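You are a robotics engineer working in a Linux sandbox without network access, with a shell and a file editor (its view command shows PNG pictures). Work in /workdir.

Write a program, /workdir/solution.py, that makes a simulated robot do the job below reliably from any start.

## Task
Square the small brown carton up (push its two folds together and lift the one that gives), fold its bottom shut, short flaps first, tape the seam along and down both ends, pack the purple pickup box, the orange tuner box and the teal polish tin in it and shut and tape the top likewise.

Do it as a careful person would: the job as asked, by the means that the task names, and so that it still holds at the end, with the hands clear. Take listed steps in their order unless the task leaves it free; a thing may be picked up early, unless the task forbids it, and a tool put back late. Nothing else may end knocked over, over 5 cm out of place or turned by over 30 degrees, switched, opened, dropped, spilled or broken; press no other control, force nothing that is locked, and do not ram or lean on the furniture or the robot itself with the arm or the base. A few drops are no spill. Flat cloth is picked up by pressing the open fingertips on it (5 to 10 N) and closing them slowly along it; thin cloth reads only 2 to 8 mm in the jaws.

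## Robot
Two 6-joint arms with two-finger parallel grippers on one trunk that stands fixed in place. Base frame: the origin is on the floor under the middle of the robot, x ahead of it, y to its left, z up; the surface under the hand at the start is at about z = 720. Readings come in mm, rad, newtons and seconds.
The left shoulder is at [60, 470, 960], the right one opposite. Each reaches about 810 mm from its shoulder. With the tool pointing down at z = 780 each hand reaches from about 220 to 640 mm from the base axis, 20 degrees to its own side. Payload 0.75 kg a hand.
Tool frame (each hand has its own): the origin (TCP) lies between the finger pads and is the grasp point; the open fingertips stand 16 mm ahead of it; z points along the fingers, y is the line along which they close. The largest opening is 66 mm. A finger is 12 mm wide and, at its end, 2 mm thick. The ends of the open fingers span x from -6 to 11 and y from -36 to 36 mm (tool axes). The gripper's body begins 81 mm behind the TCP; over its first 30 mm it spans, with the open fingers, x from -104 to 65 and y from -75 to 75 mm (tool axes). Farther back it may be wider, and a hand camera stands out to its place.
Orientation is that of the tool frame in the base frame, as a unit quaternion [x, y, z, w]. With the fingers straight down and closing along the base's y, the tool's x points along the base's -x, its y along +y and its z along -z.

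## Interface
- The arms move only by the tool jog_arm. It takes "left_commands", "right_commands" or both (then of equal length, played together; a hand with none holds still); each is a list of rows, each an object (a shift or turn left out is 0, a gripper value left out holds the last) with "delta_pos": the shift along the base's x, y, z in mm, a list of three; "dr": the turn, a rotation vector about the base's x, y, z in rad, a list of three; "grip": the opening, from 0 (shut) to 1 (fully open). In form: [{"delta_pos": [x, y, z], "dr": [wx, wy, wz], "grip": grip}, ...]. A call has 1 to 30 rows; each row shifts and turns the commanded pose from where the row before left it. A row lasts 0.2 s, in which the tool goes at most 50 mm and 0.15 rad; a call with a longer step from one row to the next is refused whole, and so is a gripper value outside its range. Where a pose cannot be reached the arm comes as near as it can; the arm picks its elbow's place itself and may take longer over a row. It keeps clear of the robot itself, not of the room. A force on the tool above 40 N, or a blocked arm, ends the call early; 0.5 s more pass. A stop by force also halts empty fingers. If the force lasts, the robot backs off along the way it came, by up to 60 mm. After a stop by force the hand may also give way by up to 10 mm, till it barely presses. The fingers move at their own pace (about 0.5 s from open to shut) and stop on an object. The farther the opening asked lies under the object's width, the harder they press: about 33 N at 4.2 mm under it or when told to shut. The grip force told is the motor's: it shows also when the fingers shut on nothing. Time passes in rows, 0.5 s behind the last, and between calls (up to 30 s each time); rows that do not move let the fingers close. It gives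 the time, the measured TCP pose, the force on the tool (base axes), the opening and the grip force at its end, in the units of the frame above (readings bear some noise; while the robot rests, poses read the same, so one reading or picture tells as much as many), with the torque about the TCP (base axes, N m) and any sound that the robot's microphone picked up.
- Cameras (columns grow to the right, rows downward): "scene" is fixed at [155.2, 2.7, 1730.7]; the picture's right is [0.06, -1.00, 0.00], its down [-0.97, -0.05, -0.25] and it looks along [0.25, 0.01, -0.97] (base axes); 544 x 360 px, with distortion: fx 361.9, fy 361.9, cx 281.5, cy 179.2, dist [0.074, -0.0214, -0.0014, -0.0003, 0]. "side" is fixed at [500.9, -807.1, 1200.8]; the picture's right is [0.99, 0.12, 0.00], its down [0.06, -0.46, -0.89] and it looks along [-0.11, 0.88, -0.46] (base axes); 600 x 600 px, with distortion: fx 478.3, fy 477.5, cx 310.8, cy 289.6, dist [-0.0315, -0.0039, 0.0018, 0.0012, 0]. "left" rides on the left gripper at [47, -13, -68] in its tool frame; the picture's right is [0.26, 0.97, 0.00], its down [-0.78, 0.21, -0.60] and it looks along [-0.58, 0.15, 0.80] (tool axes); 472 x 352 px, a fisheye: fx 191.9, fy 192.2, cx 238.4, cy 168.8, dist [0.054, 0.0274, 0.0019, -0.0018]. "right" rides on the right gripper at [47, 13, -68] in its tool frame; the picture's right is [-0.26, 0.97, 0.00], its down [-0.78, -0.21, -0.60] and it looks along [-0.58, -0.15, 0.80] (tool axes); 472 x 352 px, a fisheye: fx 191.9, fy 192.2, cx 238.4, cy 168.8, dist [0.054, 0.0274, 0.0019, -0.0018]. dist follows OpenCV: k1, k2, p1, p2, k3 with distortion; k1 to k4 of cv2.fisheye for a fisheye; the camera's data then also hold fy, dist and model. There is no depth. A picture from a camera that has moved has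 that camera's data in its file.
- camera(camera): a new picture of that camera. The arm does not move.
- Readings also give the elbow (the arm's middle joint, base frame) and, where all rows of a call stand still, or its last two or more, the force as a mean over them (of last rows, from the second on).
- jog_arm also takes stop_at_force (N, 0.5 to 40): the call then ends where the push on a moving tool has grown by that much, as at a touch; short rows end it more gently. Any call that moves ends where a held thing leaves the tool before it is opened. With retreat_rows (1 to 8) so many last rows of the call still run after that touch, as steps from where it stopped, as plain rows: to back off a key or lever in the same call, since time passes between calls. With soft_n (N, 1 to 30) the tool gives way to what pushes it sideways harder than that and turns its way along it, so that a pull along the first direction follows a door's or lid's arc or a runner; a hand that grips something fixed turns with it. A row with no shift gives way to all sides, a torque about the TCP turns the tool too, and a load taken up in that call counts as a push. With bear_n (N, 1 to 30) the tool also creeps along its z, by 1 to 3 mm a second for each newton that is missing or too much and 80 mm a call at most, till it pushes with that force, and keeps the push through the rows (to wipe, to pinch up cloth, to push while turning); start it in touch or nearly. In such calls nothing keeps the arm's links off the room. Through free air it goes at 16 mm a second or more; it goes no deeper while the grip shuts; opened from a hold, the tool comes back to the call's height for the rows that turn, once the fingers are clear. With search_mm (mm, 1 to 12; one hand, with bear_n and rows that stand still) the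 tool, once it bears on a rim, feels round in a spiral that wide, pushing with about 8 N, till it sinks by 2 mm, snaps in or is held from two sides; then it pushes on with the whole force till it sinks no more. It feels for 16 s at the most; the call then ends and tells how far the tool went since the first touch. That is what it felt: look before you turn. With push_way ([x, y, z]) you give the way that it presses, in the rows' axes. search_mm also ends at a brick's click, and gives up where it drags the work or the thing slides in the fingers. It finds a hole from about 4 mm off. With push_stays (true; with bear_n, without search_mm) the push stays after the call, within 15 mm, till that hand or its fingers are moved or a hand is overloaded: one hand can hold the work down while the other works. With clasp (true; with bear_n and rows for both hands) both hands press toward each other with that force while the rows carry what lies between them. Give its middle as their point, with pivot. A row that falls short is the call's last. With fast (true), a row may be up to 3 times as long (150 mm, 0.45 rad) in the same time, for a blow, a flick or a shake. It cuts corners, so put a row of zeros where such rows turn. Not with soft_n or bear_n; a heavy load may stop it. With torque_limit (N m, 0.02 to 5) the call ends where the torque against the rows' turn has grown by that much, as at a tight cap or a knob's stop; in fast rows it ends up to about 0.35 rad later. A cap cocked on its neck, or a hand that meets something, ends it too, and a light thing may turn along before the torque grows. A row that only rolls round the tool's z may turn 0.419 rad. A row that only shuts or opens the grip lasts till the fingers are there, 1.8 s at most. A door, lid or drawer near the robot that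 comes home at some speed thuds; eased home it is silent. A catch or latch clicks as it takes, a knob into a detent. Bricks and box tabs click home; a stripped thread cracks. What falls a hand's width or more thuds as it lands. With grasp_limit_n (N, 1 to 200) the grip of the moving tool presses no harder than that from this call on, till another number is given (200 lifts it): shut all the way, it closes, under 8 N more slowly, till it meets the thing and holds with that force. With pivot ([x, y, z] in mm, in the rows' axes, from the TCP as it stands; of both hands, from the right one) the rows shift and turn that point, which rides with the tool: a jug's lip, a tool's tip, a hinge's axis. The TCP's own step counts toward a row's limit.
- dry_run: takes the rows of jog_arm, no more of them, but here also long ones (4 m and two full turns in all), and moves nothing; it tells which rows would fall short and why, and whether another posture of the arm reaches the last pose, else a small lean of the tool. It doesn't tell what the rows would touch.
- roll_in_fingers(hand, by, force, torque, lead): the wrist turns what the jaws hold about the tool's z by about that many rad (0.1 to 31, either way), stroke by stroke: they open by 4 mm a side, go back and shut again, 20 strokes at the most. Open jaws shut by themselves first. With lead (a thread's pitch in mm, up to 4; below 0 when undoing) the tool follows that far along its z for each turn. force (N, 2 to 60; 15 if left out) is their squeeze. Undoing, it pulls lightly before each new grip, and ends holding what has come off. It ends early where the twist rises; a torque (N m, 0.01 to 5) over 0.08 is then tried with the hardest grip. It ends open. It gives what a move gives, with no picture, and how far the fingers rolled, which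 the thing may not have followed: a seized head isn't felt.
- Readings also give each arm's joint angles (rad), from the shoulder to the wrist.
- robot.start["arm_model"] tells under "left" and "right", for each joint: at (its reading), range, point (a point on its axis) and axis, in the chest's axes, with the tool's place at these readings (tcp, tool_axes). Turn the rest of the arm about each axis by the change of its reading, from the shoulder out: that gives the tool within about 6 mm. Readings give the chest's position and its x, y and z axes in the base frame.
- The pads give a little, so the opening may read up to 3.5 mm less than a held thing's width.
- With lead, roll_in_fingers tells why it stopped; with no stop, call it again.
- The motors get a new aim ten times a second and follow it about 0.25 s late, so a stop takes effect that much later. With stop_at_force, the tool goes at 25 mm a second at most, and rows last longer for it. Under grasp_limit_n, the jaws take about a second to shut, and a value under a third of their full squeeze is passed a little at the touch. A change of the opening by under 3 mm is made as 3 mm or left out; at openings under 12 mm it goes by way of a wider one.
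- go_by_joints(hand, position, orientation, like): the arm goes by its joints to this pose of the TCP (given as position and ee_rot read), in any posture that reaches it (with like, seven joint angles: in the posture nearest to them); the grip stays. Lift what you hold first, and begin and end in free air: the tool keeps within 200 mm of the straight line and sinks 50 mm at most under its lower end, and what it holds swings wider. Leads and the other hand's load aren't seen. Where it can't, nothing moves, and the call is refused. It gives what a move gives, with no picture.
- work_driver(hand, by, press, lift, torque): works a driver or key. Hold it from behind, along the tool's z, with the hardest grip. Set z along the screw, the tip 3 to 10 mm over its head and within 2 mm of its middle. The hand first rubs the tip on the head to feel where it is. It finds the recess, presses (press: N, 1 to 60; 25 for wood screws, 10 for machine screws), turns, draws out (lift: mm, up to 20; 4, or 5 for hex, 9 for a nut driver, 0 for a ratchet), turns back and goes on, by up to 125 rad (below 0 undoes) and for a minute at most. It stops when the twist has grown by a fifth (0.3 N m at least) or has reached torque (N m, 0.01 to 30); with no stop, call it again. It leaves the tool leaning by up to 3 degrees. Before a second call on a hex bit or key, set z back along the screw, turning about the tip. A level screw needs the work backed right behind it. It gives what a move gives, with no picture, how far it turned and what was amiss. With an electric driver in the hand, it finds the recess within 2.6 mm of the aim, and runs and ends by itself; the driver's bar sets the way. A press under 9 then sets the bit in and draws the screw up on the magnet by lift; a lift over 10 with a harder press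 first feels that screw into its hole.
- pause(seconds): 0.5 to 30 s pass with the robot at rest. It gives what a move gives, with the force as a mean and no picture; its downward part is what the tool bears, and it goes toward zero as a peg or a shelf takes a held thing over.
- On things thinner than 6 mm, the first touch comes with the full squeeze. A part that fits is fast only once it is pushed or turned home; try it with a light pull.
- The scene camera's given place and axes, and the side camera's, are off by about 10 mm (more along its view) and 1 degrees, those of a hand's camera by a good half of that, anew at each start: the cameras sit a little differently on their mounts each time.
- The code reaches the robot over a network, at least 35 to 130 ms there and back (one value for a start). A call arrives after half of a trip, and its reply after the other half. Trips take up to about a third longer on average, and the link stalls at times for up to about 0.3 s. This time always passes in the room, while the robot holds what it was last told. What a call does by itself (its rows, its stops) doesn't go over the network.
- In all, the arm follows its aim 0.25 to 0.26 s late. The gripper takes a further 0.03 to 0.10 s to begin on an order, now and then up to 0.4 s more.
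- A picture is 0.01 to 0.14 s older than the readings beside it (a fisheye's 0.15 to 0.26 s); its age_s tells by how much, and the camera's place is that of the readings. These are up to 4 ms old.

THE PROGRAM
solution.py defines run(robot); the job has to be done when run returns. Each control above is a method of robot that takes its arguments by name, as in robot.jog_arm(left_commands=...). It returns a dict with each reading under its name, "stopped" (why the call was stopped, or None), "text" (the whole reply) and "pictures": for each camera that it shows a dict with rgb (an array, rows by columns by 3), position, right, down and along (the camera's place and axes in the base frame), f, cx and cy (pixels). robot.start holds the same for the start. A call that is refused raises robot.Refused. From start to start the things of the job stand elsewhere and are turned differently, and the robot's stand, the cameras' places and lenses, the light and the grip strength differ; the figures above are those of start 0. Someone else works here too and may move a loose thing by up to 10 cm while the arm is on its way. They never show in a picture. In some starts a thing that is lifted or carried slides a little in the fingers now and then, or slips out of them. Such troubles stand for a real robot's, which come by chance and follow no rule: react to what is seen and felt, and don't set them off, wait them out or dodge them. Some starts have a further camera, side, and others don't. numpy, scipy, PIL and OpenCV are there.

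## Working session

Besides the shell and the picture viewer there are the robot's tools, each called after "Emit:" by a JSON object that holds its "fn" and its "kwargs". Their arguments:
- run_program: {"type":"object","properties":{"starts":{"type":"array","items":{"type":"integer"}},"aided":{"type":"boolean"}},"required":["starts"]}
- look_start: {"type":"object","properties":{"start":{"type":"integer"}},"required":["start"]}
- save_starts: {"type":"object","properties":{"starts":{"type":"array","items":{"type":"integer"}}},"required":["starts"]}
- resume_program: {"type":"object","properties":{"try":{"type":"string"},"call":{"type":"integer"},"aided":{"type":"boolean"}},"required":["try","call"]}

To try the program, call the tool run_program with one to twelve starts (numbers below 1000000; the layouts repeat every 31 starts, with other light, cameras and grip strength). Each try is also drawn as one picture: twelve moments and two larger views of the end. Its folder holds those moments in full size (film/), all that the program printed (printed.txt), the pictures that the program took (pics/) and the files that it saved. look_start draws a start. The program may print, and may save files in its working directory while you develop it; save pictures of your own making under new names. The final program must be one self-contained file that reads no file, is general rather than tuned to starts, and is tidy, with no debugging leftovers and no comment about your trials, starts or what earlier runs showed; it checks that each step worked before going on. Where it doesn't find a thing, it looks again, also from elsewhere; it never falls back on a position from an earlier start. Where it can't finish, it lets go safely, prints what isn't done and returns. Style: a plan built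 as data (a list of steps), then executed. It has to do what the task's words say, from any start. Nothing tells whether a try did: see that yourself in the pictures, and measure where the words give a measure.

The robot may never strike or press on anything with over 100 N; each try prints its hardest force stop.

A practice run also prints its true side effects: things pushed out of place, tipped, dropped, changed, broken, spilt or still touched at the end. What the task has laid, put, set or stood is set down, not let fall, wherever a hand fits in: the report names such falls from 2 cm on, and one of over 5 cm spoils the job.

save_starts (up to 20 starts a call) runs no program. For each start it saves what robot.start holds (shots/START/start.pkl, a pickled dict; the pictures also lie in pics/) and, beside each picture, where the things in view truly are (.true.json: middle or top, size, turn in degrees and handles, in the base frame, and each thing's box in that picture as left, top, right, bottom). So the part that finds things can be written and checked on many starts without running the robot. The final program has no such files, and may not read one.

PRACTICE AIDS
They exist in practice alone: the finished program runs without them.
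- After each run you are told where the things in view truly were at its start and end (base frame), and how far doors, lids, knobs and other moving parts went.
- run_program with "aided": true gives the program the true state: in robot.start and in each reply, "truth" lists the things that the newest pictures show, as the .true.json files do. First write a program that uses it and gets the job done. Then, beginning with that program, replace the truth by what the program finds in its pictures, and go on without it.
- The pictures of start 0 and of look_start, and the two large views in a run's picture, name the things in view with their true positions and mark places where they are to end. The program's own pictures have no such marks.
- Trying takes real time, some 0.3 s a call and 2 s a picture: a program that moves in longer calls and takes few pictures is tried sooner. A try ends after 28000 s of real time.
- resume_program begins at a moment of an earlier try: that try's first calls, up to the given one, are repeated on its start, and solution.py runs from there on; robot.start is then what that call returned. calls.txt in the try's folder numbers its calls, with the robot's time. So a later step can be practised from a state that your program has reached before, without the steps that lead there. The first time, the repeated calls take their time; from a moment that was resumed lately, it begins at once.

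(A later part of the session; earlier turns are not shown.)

```bash
cd /workdir; cat src/b_arm.py
```

```text
# ---------------------------------------------------------------------------------------------------------------------
# The arms: kinematics, bulk and motion. Poses are true ones; the joints' zero errors are taken out on the way in and out.
# ---------------------------------------------------------------------------------------------------------------------
UPPER_ARM, FOREARM, WRIST, ELBOW_SET = 305.9, 300.0, 199.8, 0.1965
LOWEST, HIGHEST = vec(-3.0, -1.76, 0.09, -3.0, -1.78, -3.0), vec(3.0, 1.168, 3.05, 3.0, 2.145, 3.0)
STIFFNESS = vec(75, 265, 227, 40, 120, 11) * 1000
FRICTION = np.radians([0.2, 0.73, 0.5, 0.2, 0.2, 0.2])
JAWS = 66.0
TIP, TIP_LOW, TIP_HIGH = vec(2.5, 0, 16), vec(9, 0, 16), vec(-4, 0, 16)
PLATE = Box(vec(-60, 0, 777), np.eye(3), vec(480, 1300, 114))


class Trouble(Exception):
    """A step went wrong in a way that a fresh attempt may mend."""


@dataclass
class Pose:
    """A pose of the tool, with the opening in mm and the force that it is to exert at a point of the tool."""
    p: np.ndarray
    R: np.ndarray
    gap: float = None
    force: np.ndarray = (0, 0, 0)
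    contact: np.ndarray = (0, 0, 0)

    @classmethod
    def touching(cls, point, R, contact=TIP, gap=None, force=(0, 0, 0)):
        return cls(point - R @ contact, R, gap, force, contact)

    def __add__(self, shift):
        return replace(self, p=self.p + shift)

    def back(self, distance):
        return self + -self.R[:, 2] * distance

    def point(self, local=None):
        return self.p + self.R @ (self.contact if local is None else local)

    def toward(self, other, share):
        """The pose so far along the straight way of the other's point of contact."""
        a, b = self.point(other.contact), other.point()
        return Pose.touching(a + (b - a) * share, rotation(turn_between(self.R, other.R) * share) @ self.R, other.contact,
                             other.gap, np.multiply(self.force, 1 - share) + np.multiply(other.force, share))

    def turned(self, axis, angle, about):
        return replace(self, p=about + turn(axis, angle) @ (self.p - about), R=turn(axis, angle) @ self.R)


def in_step(paths, speed, spin):
    """Each hand's poses row by row, so that all reach their next pose together. The first pose is where it stands."""
    rows = {hand: path[:1] for hand, path in paths.items()}
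    for i in range(1, max(map(len, paths.values()))):
        legs = {hand: (rows[hand][-1], path[min(i, len(path) - 1)]) for hand, path in paths.items()}
        seconds = max(max(norm(b.p - a.p) / speed, norm(turn_between(a.R, b.R)) / spin,
                          norm(np.subtract(b.force, a.force)) * 2 / speed) for a, b in legs.values())
        count = max(1, int(np.ceil(seconds / 0.2 - 0.01)))
        for hand, (a, b) in legs.items():
            rows[hand] += [a.toward(b, share) for share in np.arange(1, count + 1) / count]
    return rows


def spin(axis, angles):
    """Matrices of turns, in radians, about the y axis (1) or the z axis (2)."""
    i, j = (axis + 1) % 3, (axis + 2) % 3
    m = np.zeros(np.shape(angles) + (3, 3))
    m[..., axis, axis], m[..., i, i], m[..., j, j] = 1, np.cos(angles), np.cos(angles)
    m[..., j, i], m[..., i, j] = np.sin(angles), -np.sin(angles)
    return m


def gripper_parts(gap, side):
    """Corner points, in the tool's axes, of the fingers, the rail, the two cameras and the motor."""
    def block(xs, ys, zs):
        return list(product(xs, ys, zs))

    fingers = [sum((block((2.5 - w, 2.5 + w), (s * gap / 2, s * (gap / 2 + t)), [z])
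                    for z, w, t in ((16, 6.5, 2), (-17, 17, 12), (-50, 28, 22), (-81, 28, 30))), []) for s in (1, -1)]
    mount = [(x, y, z) for x, z in ((-101, -96), (-63, -113), (-111, -117), (-73, -140), (-30, -140)) for y in (-22, 22)]
    return [np.array(part, float) for part in (
        *fingers, block((-35, 35), (-75, -25, 25, 75), (-81, -111)), mount,
        block((29, 65), (-13 * side - 18, -13 * side + 18), (-50, -86)), block((-32, 32), (-35, 35), (-125, -170)))]


class Hand:
    def __init__(self, name):
        self.name, self.side = name, 1 if name == 'left' else -1
        self.shoulder = vec(60, 470 * self.side, 960)
        self.zero_error, self.mount_error, self.bias, self.sag = np.zeros(6), np.zeros(6), np.zeros(3), np.zeros(3)
        self.reading = self.at = self.joints = self.force = self.gap = None
        self.goal = self.sent = self.aim = self.lag = None
        self.holds = self.held = self.source = None

    def read(self, reply):
        def value(key):
            return np.array(reply[f'{self.name}_{key}'], float)

        self.reading = Pose(value('position'), Rotation.from_quat(value('ee_rot')).as_matrix())
        self.joints = value('joint angles')[[0, 1, 3, 4, 5, 6]] + self.zero_error
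        self.force, self.gap = value('ft_force'), float(value('opening'))
        true, told = self.pose(self.joints), self.pose(self.joints - self.zero_error)
        self.at = Pose(self.reading.p + true.p - told.p - self.bias, true.R @ told.R.T @ self.reading.R)

    def halt(self, sent=None):
        """Go on from where the hand stands, after a move that did not run to its end."""
        self.goal, self.sent, self.aim, self.lag = self.at, sent or self.reading, self.joints, np.zeros(6)

    @property
    def miss(self):
        """How far the point of contact lies from where it was sent."""
        return self.at.point(self.goal.contact) - self.goal.point()

    @property
    def load(self):
        return self.held.boxes() if self.held else []

    def learn(self, error):
        """Take the readings to be off by so much more, as a touch or a look has shown."""
        self.bias, self.at, self.goal = self.bias + error, self.at + -error, self.goal + -error

    def links(self, q):
        """Elbow, wrist, TCP and the axes of forearm, wrist and tool at the joint angles."""
        base = spin(2, -self.side * q[..., 0])
        elbow = self.shoulder + (base @ spin(1, q[..., 1] + ELBOW_SET))[..., 2] * UPPER_ARM
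        forearm = base @ spin(1, q[..., 1] + q[..., 2])
        wrist, rolled = elbow + forearm[..., 2] * FOREARM, forearm @ spin(2, -self.side * q[..., 3])
        tool = rolled @ spin(1, q[..., 4]) @ spin(2, -self.side * q[..., 5])
        return elbow, wrist, wrist + tool[..., 2] * WRIST, forearm, rolled, tool

    def pose(self, q):
        links = self.links(q)
        return Pose(links[2], links[5])

    def span(self, pose):
        """How far the wrist is from the shoulder. Near its full stretch of 606 mm the arm grows slack."""
        return norm(pose.back(WRIST).p - self.shoulder)

    def solve(self, places, axes, flipped):
        """Joint angles for a run of poses, with the wrist bent one way or the other, and the reach left over in mm."""
        w = places - axes[..., 2] * WRIST - self.shoulder
        toward, span = np.arctan2(w[:, 1], w[:, 0]), norm(w)
        bend = np.arccos(np.clip((span ** 2 - UPPER_ARM ** 2 - FOREARM ** 2) / (2 * UPPER_ARM * FOREARM), -1, 0.995))
        lift = np.arctan2(norm(w[:, :2]), w[:, 2]) - np.arctan2(FOREARM * np.sin(bend), UPPER_ARM + FOREARM * np.cos(bend))
        m = (spin(2, toward) @ spin(1, lift + bend)).transpose(0, 2, 1) @ axes
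        s = -1 if flipped else 1
        q = np.column_stack([-self.side * toward, lift - ELBOW_SET, bend + ELBOW_SET,
                             -self.side * np.arctan2(s * m[:, 1, 2], s * m[:, 0, 2]),
                             s * np.arccos(np.clip(m[:, 2, 2], -1, 1)),
                             -self.side * np.arctan2(s * m[:, 2, 1], -s * m[:, 2, 0])])
        return np.unwrap(q, axis=0), 600 - span

    def joints_near(self, pose, near):
        options = [self.solve(pose.p[None], pose.R[None], flipped)[0][0] for flipped in (False, True)]
        return min((near + wrap(q - near, 2 * np.pi) for q in options), key=lambda q: np.abs(q - near).sum())

    def track(self, poses, flipped):
        """The joint angles along the poses, and the least room that they leave to a joint's end or a wild swing."""
        q, spare = self.solve(np.array([pose.p for pose in poses]), np.array([pose.R for pose in poses]), flipped)
        told = q - self.zero_error
        jump = np.abs(np.diff(q, axis=0, prepend=q[:1])).max()
        return q, min((told - LOWEST).min(), (HIGHEST - told).min(), spare.min() / 100, 0.7 - jump)

    def bulk(self, q, gap=JAWS):
        """Points on the gripper, its load and the forearm for each row of joint angles, and how thick each is."""
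        elbow, wrist, tcp, _, _, tool = self.links(q)
        local = np.concatenate(gripper_parts(gap, self.side) + [box.corners() for box in self.load])
        arm = [wrist + (elbow - wrist) * share for share in np.linspace(0, 1, 6)]
        points = np.concatenate([tcp[:, None] + local @ tool.transpose(0, 2, 1), np.stack(arm, 1)], 1)
        return points, np.r_[np.zeros(len(local)), np.full(6, 42)]

    def clearance(self, q, boxes, gap=JAWS):
        """How near the arm comes to any of the boxes, for each row of joint angles."""
        points, thick = self.bulk(q, gap)
        return np.min([(box.distance(points) - thick).min(1) for box in [PLATE, *boxes]], axis=0)

    def boxes(self, q=None):
        """The gripper, its load and the forearm as obstacles for the other arm."""
        elbow, wrist, tcp, forearm, _, tool = self.links(self.joints if q is None else q)
        parts = [Box((part.max(0) + part.min(0)) / 2, np.eye(3), np.ptp(part, axis=0))
                 for part in gripper_parts(20 if self.held else JAWS, self.side)]
        return [Box(tcp + tool @ box.middle, tool @ box.axes, box.size) for box in parts + self.load] + [
            Box((elbow + wrist) / 2, forearm, vec(80, 80, FOREARM + 80))]

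    def give(self, q, goal):
        """How far the soft joints yield to the goal's force and to the weight of the load."""
        elbow, wrist, _, forearm, rolled, tool = self.links(q)
        axes = [-self.side * Z, forearm[:, 1], forearm[:, 1], -self.side * forearm[:, 2], rolled[:, 1], -self.side * tool[:, 2]]
        pivots = np.array([self.shoulder, self.shoulder, elbow, wrist, wrist, wrist])
        moments = np.cross(goal.point() - pivots, goal.force)
        if self.held:
            moments += np.cross(goal.point(self.held.middle) - pivots, Z * self.held.weight)
        return (moments * axes).sum(1) / STIFFNESS

    def commands(self, goals):
        """What to ask for so that the arm passes through the goals with their forces, despite softness and friction."""
        q, asked = self.joints, []
        for goal in goals:
            q = self.joints_near(goal + (self.bias + self.sag), q)
            aim = q + self.give(q, goal)
            self.goal, self.aim, self.lag = goal, aim, np.clip(self.lag + 8 * (aim - self.aim), -FRICTION, FRICTION)
            told = aim + self.lag - self.zero_error
            asked.append(replace(self.pose(told + np.clip(told.clip(LOWEST, HIGHEST) - told, -0.06, 0.06)), gap=goal.gap))
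        return asked


class Rig:
    """Both arms. Moves take a dict from a hand to a pose or a list of poses."""

    def __init__(self, robot):
        self.robot, self.left, self.right = robot, Hand('left'), Hand('right')
        self.hands, self.reply, self.sounds = (self.left, self.right), robot.start, ''
        for hand in self.hands:
            hand.read(robot.start)
            hand.halt()

    def other(self, hand):
        return self.right if hand is self.left else self.left

    def call(self, name, **arguments):
        reply = getattr(self.robot, name)(**arguments)
        if 'left_position' in reply:
            self.reply = reply
            for hand in self.hands:
                hand.read(reply)
        self.sounds += ' '.join(re.findall(r'heard: (.*)', reply['text']))
        return reply

    def wait(self, seconds):
        self.call('pause', seconds=seconds)

    def send(self, commands, **options):
        """Play commanded poses, a row each, and go on after one that falls a little short. True if a wanted touch ended it."""
        rows = in_step({hand: [hand.sent, *poses] for hand, poses in commands.items()}, 245, 42)
        for first in range(0, len(rows[next(iter(rows))]) - 1, 30):
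            parts = {hand: poses[first:first + 31] for hand, poses in rows.items()}
            reply = self.call('jog_arm', **options, **{f'{hand.name}_commands': [
                {'delta_pos': (b.p - a.p).tolist(), 'dr': np.radians(turn_between(a.R, b.R)).tolist(),
                 **({} if b.gap is None else {'grip': float(np.clip(b.gap / JAWS, 0, 1))})}
                for a, b in zip(part, part[1:])] for hand, part in parts.items()})
            short = re.search(r'out of reach[^\n]*?row (\d+)', reply['text'])
            misses = re.findall(r'short by ([\d.]+) mm and ([\d.]+) rad', reply['text'])
            touched = re.search(r'row (\d+).*as was asked', reply['stopped'] or '')
            brushed = re.search(r'row (\d+) \((\w+) hand.*left the tool', reply['stopped'] or '')
            if brushed and not getattr(self, brushed[2]).holds:
                for hand in parts:
                    hand.sent = hand.reading
                return self.send({hand: poses[first + int(brushed[1]):] for hand, poses in rows.items()}, **options)
            if short and misses and not reply['stopped'] and (np.array(misses, float) <= (12, 0.06)).all():
                rest = {hand: poses[first + int(short[1]) + 1:] for hand, poses in rows.items()}
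                for hand, part in parts.items():
                    hand.sent = hand.reading if f'{hand.name} hand out of reach' in reply['text'] else part[int(short[1])]
                    if hand.sent is hand.reading and not rest[hand]:
                        hand.halt()
                return self.send(rest, **options)
            for hand, part in parts.items():
                if touched:
                    a, b = part[int(touched[1]) - 1:][:2]
                    way = unit(b.p - a.p)
                    hand.halt(Pose(a.p + way * ((hand.reading.p - a.p) @ way), b.R))
                    hand.sag = hand.sag - way * min(0, hand.sag @ way)
                elif f'{hand.name} hand out of reach' in reply['text']:
                    hand.halt()
                elif short:
                    hand.halt(part[int(short[1])])
                else:
                    hand.sent = part[-1]
            if touched:
                return True
            if reply['stopped']:
                for hand in self.hands:
                    hand.halt()
            if reply['stopped'] or short:
                raise Trouble(reply['stopped'] or 'a pose was out of reach')
        return False

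    def move(self, goals, speed=150, spin=35, **options):
        paths = {hand: [hand.goal, *(poses if isinstance(poses, list) else [poses])] for hand, poses in goals.items()}
        return self.send({hand: hand.commands(rows[1:]) for hand, rows in in_step(paths, speed, spin).items()}, **options)

    def shift(self, shifts, **options):
        return self.move({hand: replace(hand.goal + by, gap=None, force=(0, 0, 0)) for hand, by in shifts.items()}, **options)

    def grip(self, gaps, **options):
        self.send({hand: [replace(hand.sent, gap=gap)] for hand, gap in gaps.items()}, **options)

    def let_go(self, hand, gap):
        hand.holds = hand.held = None
        self.grip({hand: gap})

    def settle(self, goals, within=2.0, rounds=2, **options):
        """Move, then take up the sag that the readings show."""
        self.move(goals, **options)
        for _ in range(rounds):
            off = {hand: replace(hand.goal, gap=None) for hand in goals if norm(hand.miss) > within}
            if not off:
                break
            for hand in off:
                hand.sag = np.clip(hand.sag - hand.miss, -30, 30)
            self.move(off)

    def release(self, *hands):
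        """Stop pushing, and stay where the hands are."""
        for hand in hands:
            hand.sag = np.zeros(3)
        self.move({hand: hand.at for hand in hands}, speed=60)

    def touch(self, hand, way, expected, beyond=12, force=3):
        """Feel along the way for something that should lie so far ahead. A stop well short of it is only friction."""
        start = hand.at.p
        for _ in range(3):
            self.shift({hand: way * 2.5}, speed=12)
            if not self.shift({hand: way * (expected + beyond - (hand.at.p - start) @ way)}, speed=12, stop_at_force=force):
                return False
            if (hand.at.p - start) @ way > expected - 8:
                break
            force += 1.5
        return True

    def feel(self, hand, pose, way=-Z):
        """Move on till the hand touches as it would in the pose, and learn from that where it is."""
        if not self.touch(hand, way, (pose.p - hand.at.p) @ way):
            raise Trouble(f'the {hand.name} hand does not touch where it should')
        hand.learn(way * ((hand.at.p - pose.p) @ way))

    def routes(self, hand, goal, boxes):
        """Ways by the joints to the goal's joint angles, with the shoulder drawn back more or less, the best first."""
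        boxes, found = [*boxes, *self.other(hand).boxes(), Box(vec(500, 0, TABLE - 50), np.eye(3), vec(2e3, 3e3, 100))], []
        for lifts in product((0, 0.14, 0.3, 0.5), repeat=2):
            stops = [q - vec(0, lift, 0, 0, 0, 0) for q, lift in zip((hand.joints, goal), lifts)]
            legs = [np.linspace(a, b, int(np.abs(b - a).max() / 0.09) + 2)
                    for a, b in zip([hand.joints, *stops], [*stops, goal])]
            room = hand.clearance(np.concatenate(legs), boxes)
            gone = np.cumsum(np.abs(np.diff(np.concatenate(legs), axis=0, prepend=[hand.joints])).max(1))
            wanted = np.minimum(np.minimum(room[0] - 4 + gone * 60, room[-1] - 4 + (gone[-1] - gone) * 60), 40)
            flips = stops[0][4] * stops[1][4] < 0
            fault = max(0, (wanted - room).max(), flips * (70 - hand.clearance(legs[1], boxes).min()) / 2)
            found.append((fault + 4 * sum(lifts), fault, flips, legs))
        return [route[1:] for route in sorted(found, key=lambda route: route[0])]

    def by_joints(self, hand, joints):
        """Leave the way to the robot. False if it finds none."""
        told = joints - hand.zero_error
        pose = hand.pose(told)
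        try:
            reply = self.call('go_by_joints', hand=hand.name, position=pose.p.tolist(),
                              orientation=Rotation.from_matrix(pose.R).as_quat().tolist(), like=np.insert(told, 2, 0).tolist())
        except self.robot.Refused:
            return False
        hand.halt(None if reply['stopped'] else pose)
        if reply['stopped']:
            raise Trouble(reply['stopped'])
        return True

    def swing(self, hand, goal, boxes, gap=None, speed=220):
        """Go through free air to the goal's joint angles."""
        hand.learn(-hand.bias)
        hand.sag, hand.goal = np.zeros(3), hand.at
        for fault, flips, legs in self.routes(hand, goal, boxes)[:6]:
            if fault > 28:
                break
            out, across, back = [[replace(hand.pose(q), gap=gap) for q in leg[1:]] for leg in legs]
            if not flips:
                self.move({hand: out + across + back}, speed, 40)
                return
            self.move({hand: out}, speed, 40)
            if self.by_joints(hand, legs[1][-1]):
                self.move({hand: back}, speed, 40)
                return
        raise Trouble(f'the {hand.name} arm finds no free way')
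```

```bash
cd /workdir; cat src/i_tape.py
```

```text
# ---------------------------------------------------------------------------------------------------------------------
# Taping. The gun runs from the right end to the left one, held from the near side.
# ---------------------------------------------------------------------------------------------------------------------
TAPING = (388, -148, -49)
PITCH, LIFTED, SEAT = 40, 27, -4.5
ON_TOP, ON_END = 11.5, LONG / 2 + CARD + 12

# Stages of the roller: along the seam, above the flaps, the gun's lean ahead, the push ahead and down, and how far it
# is aimed to the far side to make up for the gun's twisting in the jaws.
READY = [(-190, 50, -10), (-150, 22, -15), (-140, -56, -15, 0, 0, -3)]
FIRST_END = [(-ON_END, -56, -15, 4, 0, -1), (-ON_END, -56, -15, 8, 0, 2), (-ON_END, -4, -15, 8, 0, 6)]
FIRST_CORNER = [(-ON_END, -4, -14, 0, 0, 0), (-135, 24, -14)]
FIRST_HALF = [(-60, ON_TOP, 0, 1, 8, 5), (-12, ON_TOP, 0, 1, 8, 5), (-12, ON_TOP, 0, 0, 8, 4)]
SECOND_HALF = [(40, ON_TOP, 10, 1, 8, 2), (70, ON_TOP, 28, 2, 8, 2), (88, ON_TOP, 45, 1, 7, 3), (108, ON_TOP, 53, 1, 7, 4)]
SECOND_CORNER = [(120, 13, 53, 0, 1, 5), (144, 8, 53, 0, 0, 2)]
SECOND_END = [(ON_END, -16, 54, -4, 0, 3), (ON_END, -16, 54, -8, 0, 7), (ON_END, -35, 54, -8, 1, 11), (ON_END, -62, 48, -8, 1, 13)]
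CUT = [(ON_END, -62, 41, -7, 0, 12), (ON_END, -61, 34, -7, 0, 12), (ON_END + 3, -60, 26, -6, 0, 10)]


def held_gun(pitch):
    """The gun in the tool's axes, pitched so far toward the fingertips."""
    axes = np.column_stack([vec(cosd(pitch), 0, sind(pitch)), -Y, vec(sind(pitch), 0, -cosd(pitch))])
    return Gun(-axes @ Gun.GRIP, axes)


def twisted(held, R, force):
    """The held gun as it prises the jaws apart under its weight and a push of the roller."""
    moment = np.cross(held.point(*Gun.ROLL), R.T @ -Z * held.weight) + np.cross(held.point(*Gun.ROLLER), R.T @ -force)
    angle = np.sign(moment[2]) * np.interp(abs(moment[2]), (0, 300, 600, 1100, 2000), (0, 1.5, 8, 15, 18))
    return held.moved(np.r_[np.zeros(3), held.axes[2] * angle - Y * abs(angle) / 6])


def rolling(carton, held, along, height, lean, ahead=0, down=0, aside=0):
    travel = -carton.axes[:, 0]
    u, w = -Z * cosd(lean) - travel * sind(lean), Z * sind(lean) - travel * cosd(lean)
    axes, force = np.column_stack([u, w, np.cross(u, w)]), travel * ahead - Z * down
    gun = twisted(held, axes @ held.axes.T, force)
    point = carton.middle + Z * (LONG_HINGE + CARD / 2 + height) + travel * along + np.cross(travel, Z) * aside
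    return Pose.touching(point, axes @ gun.axes.T, gun.point(*Gun.ROLLER), None, force)


def lifting(gun, pitch, twist, draw=0):
    """The hand's way down to the handle, and up with it while the roller's end stays on the table, drawn so far back."""
    def raised(steep):
        axes = flat @ turn(Y, steep)
        shift = (flat - axes) @ vec(199, 0, -21) - flat[:, 0] * np.interp(steep, (0, 24), (0, draw))
        return Pose(gun.point(*Gun.GRIP) + shift, axes @ held_gun(min(steep, pitch)).axes.T)

    flat = turn(Z, twist) @ gun.axes
    return [replace(raised(0) + Z * 110, gap=52), *map(raised, np.linspace(0, pitch + LIFTED, 7))]


def carrying(low, ready, held, sense):
    """From the gun's home to the carton, keeping it so steep that it does not pivot in the fingers."""
    before, after = (azimuth(pose.R @ held.axes[:, 2]) for pose in (low, ready))
    whole, hub = (after - before) % 360 - 360 * (sense < 0), ready.p - vec(0, 70, 0)
    start = low + Z * 80
    return [replace(start.turned(Z, whole * share, start.p), p=start.p + (hub - start.p) * (share, share, share ** 0.5))
            for share in np.linspace(0, 1, 7)] + [ready]


def fetching(job, gun, held, twist, draw, sense):
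    lift = lifting(gun, 90 - np.degrees(np.arccos(held.axes[2, 0])), twist, draw)
    return lift, carrying(lift[-1], rolling(job.carton, held, *READY[0]), held, sense)


def best_fetch(job, gun, held, limit=16):
    """The twist of the hand against the handle, how far it draws the gun back, and the sense in which the wrist then rolls."""
    def cost(choice):
        path = sum(fetching(job, gun, held, *choice), [])
        room = job.right.track(in_step({job.right: path}, 200, 50)[job.right], False)[1]
        return lack(room, 0.09) + abs(choice[0]) / 30 + choice[1] / 300

    return min(product(range(-limit, limit + 1, 2), (0, 30, 60, 90), (1, -1)), key=cost)


def holding_down(carton, along, aside, stance, gap):
    """The left hand's way onto the shut flaps, so far along the seam and toward the far side."""
    travel = -carton.axes[:, 0]
    point = carton.middle + Z * (LONG_HINGE + CARD / 2) + travel * along + np.cross(travel, Z) * aside
    pose = Pose.touching(point, aim(carton.yaw + stance[0], *stance[1:]), TIP_LOW, gap)
    return [pose + Z * (25 if aside else 62), replace(pose, force=-Z * 6), replace(pose, force=-Z * 18)]


def gun_below(job):
    """A last look at the lying gun, from just above its handle."""
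    before, views = job.things['gun'], job.views(job.right, fixed=())
    seen = job.spot_in(views, 'gun', before, before.middle, 40) or (
        job.look('gun', views) and job.things['gun'].red_handle(views) > 8)
    if not seen or norm(job.things['gun'].middle - before.middle) > 22:
        raise Trouble('the gun has moved')
    return job.things['gun']


def grip_handle(job, grip, force):
    """Grasp the lying gun. If someone else has moved it, it now belongs where it lies."""
    if job.gun_left and norm(job.things['gun'].middle - job.gun_left.middle) > 25:
        job.gun_home = job.things['gun']
    job.gun_left = None
    job.settle({job.right: grip + Z * 4}, speed=70)
    job.feel(job.right, grip + -Z * 9)
    job.move({job.right: grip}, speed=20)
    job.grasp(job.right, 'gun', 14, 30, force)


def take_gun(job):
    """Lift the handle in a light grip till the gun has its pitch, then hold it fast and bring it to the carton."""
    hand, held, gun = job.right, held_gun(PITCH), job.things['gun']
    twist, draw, sense = best_fetch(job, gun, held)
    job.reach(hand, sum(fetching(job, gun, held, twist, draw, sense), []), 'gun')
    twist += gun.yaw - gun_below(job).yaw
    (_, grip, *lift), carry = fetching(job, job.things['gun'], held, twist, draw, sense)
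    grip_handle(job, grip, 15)
    rg(job, 'grasped %s %s/%s' % (twist, sense, draw))
    hand.held = held
    job.settle({hand: lift}, speed=60, spin=15)
    rg(job, 'raised')
    job.grasp(hand, 'gun', 14, 30)
    job.move({hand: carry}, spin=30)
    rg(job, 'ready')


def put_gun_back(job):
    hand, travel = job.right, -job.carton.axes[:, 0]
    (above, flat, *lift, raised), carry = fetching(job, job.gun_home, hand.held, *best_fetch(job, job.gun_home, hand.held, 20))
    over = carry[-1] + travel * ((hand.goal.point(hand.held.point(*Gun.ROLLER)) - carry[-1].point()) @ travel)
    nearest = min(range(len(carry)), key=lambda k: norm(turn_between(carry[k].R, hand.goal.R)))
    way = [over + Z * 35, carry[-1] + Z * 35] * (nearest >= len(carry) - 2) + carry[nearest::-1]
    job.move({hand: [*way, raised + Z * 40]}, spin=30)
    job.settle({hand: raised + Z * 3}, speed=30)
    rg(job, 'over home')
    job.grip({hand: 0}, grasp_limit_n=15)
    job.move({hand: lift[::-1]}, speed=50, spin=14)
    hand.held = None
    job.settle({hand: flat + Z * 3}, speed=25)
    rg(job, 'down')
    job.let_go(hand, 52)
    job.things['gun'] = job.gun_home
    job.move({hand: above}, speed=90)


def slide_gun(job, goal):
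    """Take the lying gun by its handle and slide it to the goal, turned as nearly like it as the wrist allows."""
    def path(gun, twists):
        return [*lifting(gun, 0, twists[0])[:2], lifting(goal, 0, twists[1])[1]]

    hand, gun = job.right, job.things['gun']
    twists = min(product(range(-16, 17, 8), repeat=2),
                 key=lambda twists: job.effort({hand: path(gun, twists)}, 'gun') + np.abs(twists).sum() / 50)
    job.reach(hand, path(gun, twists), 'gun')
    _, grip, end = path(gun_below(job), twists)
    grip_handle(job, grip, 200)
    job.settle({hand: end}, speed=40, spin=12)
    rg(job, 'slid')
    job.let_go(hand, 52)
    job.things['gun'] = goal
    job.shift({hand: Z * 110}, speed=90)
    job.find_again('gun')


def straighten_gun(job):
    """Slide the gun to where it was taken from, if it has come down elsewhere."""
    for _ in range(3):
        gun, home = job.things['gun'], job.gun_home
        if norm(gun.middle - home.middle) < 34 and abs(wrap(gun.yaw - home.yaw)) < 24:
            job.gun_left = gun
            return
        slide_gun(job, home)
    raise Trouble('the gun does not slide into its place')


def follow_gun(job):
    """See with the right hand's own camera how the gun has shifted in its jaws. A twist in them does not last."""
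    hand, (view,) = job.right, job.views(job.right, fixed=())
    gun = before = twisted(hand.held, hand.at.R, np.zeros(3)).carried(hand.at)
    for _ in range(3):
        gun, clear = on_handle(gun, view)
    job.noted('gun', gun, Fit(0, clear, 0, 0, 0))
    if clear > 1.5 and norm(gun.point(*Gun.ROLLER) - before.point(*Gun.ROLLER)) < 45:
        shift, turned = gun.point(*Gun.GRIP) - before.point(*Gun.GRIP), turn_between(before.axes, gun.axes)
        hand.held = hand.held.moved(np.r_[shift @ before.axes, np.clip(turned @ before.axes, (-45, -45, -1.5), (45, 45, 1.5))])


def look_at_gun(job, seat=0):
    """See how far the gun has slid and pitched in the right hand. Across the handle the jaws seat it."""
    hand, views = job.right, job.views(job.left, fixed=['scene'])
    views[1].leave_out(job.carton.faces()[:4].reshape(-1, 3), 2)
    (slid, _, sunk, pitched, _), share = tinted(twisted(hand.held, hand.at.R, np.zeros(3)).carried(hand.at), views)
    if share < 0.5:
        raise Trouble('the gun does not sit in the hand as it should')
    hand.held = hand.held.moved([slid, seat, sunk, 0, pitched, 0])
    job.noted('gun', twisted(hand.held, hand.at.R, np.zeros(3)).carried(hand.at), Fit(0, share, 0, 0, 0))


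def hold_down(job, along, aside, stances, gap, stages):
    """Press the left fingers on the flaps, clear of the right hand and the gun at the stages."""
    left, right = job.hands
    busy = right.track([rolling(job.carton, right.held, *stage) for stage in stages], False)[0]
    boxes = job.obstacles('carton') + [box for q in busy for box in right.boxes(q)]
    stance = min(stances, key=lambda stance: round(strain(left, holding_down(job.carton, along, aside, stance, gap), boxes)[0], 1))
    job.reach(left, holding_down(job.carton, along, aside, stance, gap), 'carton')
    above, *press = holding_down(job.carton if aside else job.check('carton', left), along, aside, stance, gap)
    job.settle({left: above})
    job.move({left: press}, speed=35)
    sh(job, 'held %s' % (stance,), left)
    job.things['carton'] = job.carton.bent(90, 90, 90, 90)


def roll(job, stages, speed=30, move=Job.move):
    """Take the roller through the stages, with the gun leaning a little less where the arm would be stretched straight."""
    hand = job.right
    for along, height, lean, *push in stages:
        poses = [rolling(job.carton, hand.held, along, height, lean - less, *push) for less in range(6)]
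        move(job, {hand: next((pose for pose in poses if hand.span(pose) < 586), poses[-1])}, speed=speed, spin=14)
        rg(job, (along, height, lean, *push))
        if abs(hand.miss @ job.carton.axes[:, 0]) > 34:
            raise Trouble('the roller is not where it should be on the carton')


def land_on_first_end(job):
    roll(job, READY[2:], 60, Job.settle)
    return FIRST_END


def land_on_top(job):
    """Set the roller down just beyond the first edge; farther on, if it drops off the edge. The stages from there on."""
    for along in (-85, -72, -60):
        roll(job, [(along, 24, -6, 0, 0, 2)], move=Job.settle)
        roll(job, [(along, ON_TOP, -6, 0, 6, 3)])
        if job.right.miss[2] > -5:
            return FIRST_HALF
        roll(job, FIRST_CORNER[-1:])
    raise Trouble('the roller does not come to rest on the flaps')


def land_on_second_end(job):
    """Bring the roller against the second end just under the edge; lower, if it rides up. The stages from there on."""
    for height in (-16, -25, -34):
        roll(job, [(144, height, 53, 0, 0, -1)], move=Job.settle)
        roll(job, [(ON_END - 4, height, 54, 0, 0, 1), (ON_END, height, 54, -3, 0, 3)])
        if job.right.miss @ job.carton.axes[:, 0] < 12:
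            return [(stage[0], min(stage[1], height), *stage[2:]) for stage in SECOND_END]
        roll(job, SECOND_CORNER[-1:])
    raise Trouble('the roller does not come to rest on the end')


def lay(job, land, retreat):
    """Land the roller and roll on, listening for the tape coming off the roll. If it stays silent, try to either side."""
    for aside in (-11, 22, -11):
        stages, job.sounds = land(job), ''
        roll(job, stages)
        if 'rip' in job.sounds:
            return
        roll(job, [retreat])
        job.right.learn(np.cross(Z, job.carton.axes[:, 0]) * aside)
    raise Trouble('the tape does not take hold')


def tape_first_half(job):
    hold_down(job, 40, 0, [(0, 42), (0, 38), (0, 47)], JAWS, FIRST_HALF[-1:])
    roll(job, READY[1:2], 80, Job.settle)
    job.check('carton', job.left)
    look_at_gun(job, SEAT)
    lay(job, land_on_first_end, (-142, -4, -15))
    roll(job, FIRST_CORNER)
    follow_gun(job)
    lay(job, land_on_top, (-14, 28, 0))


def tape_second_half(job):
    left = job.left
    job.release(left)
    job.shift({left: Z * 30 - job.carton.axes[:, 0] * 25}, speed=60)
    job.shift({left: np.cross(Z, job.carton.axes[:, 0]) * 110}, speed=90)
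    hold_down(job, 10, 53, product((-45, -55, -35), (54, 48, 60), (-45, 0)), 0, FIRST_HALF[-1:] + SECOND_HALF + CUT[:1])
    roll(job, SECOND_HALF + SECOND_CORNER)
    follow_gun(job)
    lay(job, land_on_second_end, (148, -58, 50))
    roll(job, CUT)


def lift_off(job):
    """Take the gun out and up from wherever it is at the carton, and only then the hand that holds the carton."""
    left, right = job.hands
    gun, carton = twisted(right.held, right.at.R, np.zeros(3)).carried(right.at), job.carton
    along, aside, height = (gun.point(*Gun.ROLLER) - carton.middle - Z * LONG_HINGE) @ turn(Z, carton.yaw + 180)
    if abs(along) < 175 and abs(aside) < 70 and height < 50:
        out = along if height > -10 and abs(along) < 100 else 160 if along > 0 else -150
        lean = np.degrees(np.arcsin(gun.axes[:, 0] @ carton.axes[:, 0]))
        roll(job, [(out, height + 6, min(lean, 45)), (out, 60, min(lean, 20))], 70)
    job.release(left)
    job.shift({left: Z * np.clip(carton.middle[2] + LONG_HINGE + 75 - left.at.p[2], 0, 60)})
    job.park(left)
    sh(job, 'left off')


def stripe(view, start, end, across):
    """The share of the way from start to end on which a band of strong colour, or of gloss, stands out from the card beside it."""
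    def contrast(middle):
        band, beside = abs(offsets - middle) < 16, abs(offsets - middle) > 32
        colour, tone = (np.median(values[:, band], 1) - np.median(values[:, beside], 1) for values in (strength, brightness))
        return colour + tone.clip(0)

    offsets = np.arange(-62, 63, 2.0)
    pixels = view.camera.pixel(np.linspace(start, end, 12)[:, None] + offsets[:, None] * across)
    strength, brightness = sample(view.redness + view.yellowness, pixels), sample(view.tone, pixels)
    best = max(map(contrast, range(-16, 17, 4)), key=np.mean)
    log('  stripe', view.name, (best * 100).round())
    return np.mean(best > 0.18)


def taped(job):
    """Whether tape shows along the seam and down both ends, and the flaps stay flat."""
    job.park()
    carton = job.carton
    top, along, across = carton.middle + Z * LONG_HINGE, carton.axes[:, 0], np.cross(Z, carton.axes[:, 0])
    if stripe(job.views(fixed=['scene'])[0], top - along * 96, top + along * 96, across) < 1:
        return False
    for hand in job.hands:
        job.reach(hand, [replace(from_end(carton, hand, (0, 48), -90, 70, 30), gap=JAWS)])
    views = job.views(*job.hands)
    job.look('carton', views)
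    job.park()
    edges = [top - along * hand.side * (LONG / 2 + CARD) for hand in job.hands]
    shares = [stripe(view, edge - Z * 8, edge - Z * 44, across) for view, edge in zip(views[-2:], edges)]
    return min(shares) > 0.8 and job.carton.upper_bends.min() > 78


def tape(job):
    bring(job, *TAPING)
    if taped(job):
        return
    job.find_again('gun')
    take_gun(job)
    tape_first_half(job)
    tape_second_half(job)
    lift_off(job)
    put_gun_back(job)
    job.find_again('gun')
    job.see('carton')
    if not taped(job):
        raise Trouble('the tape does not hold the seam and both ends')
```

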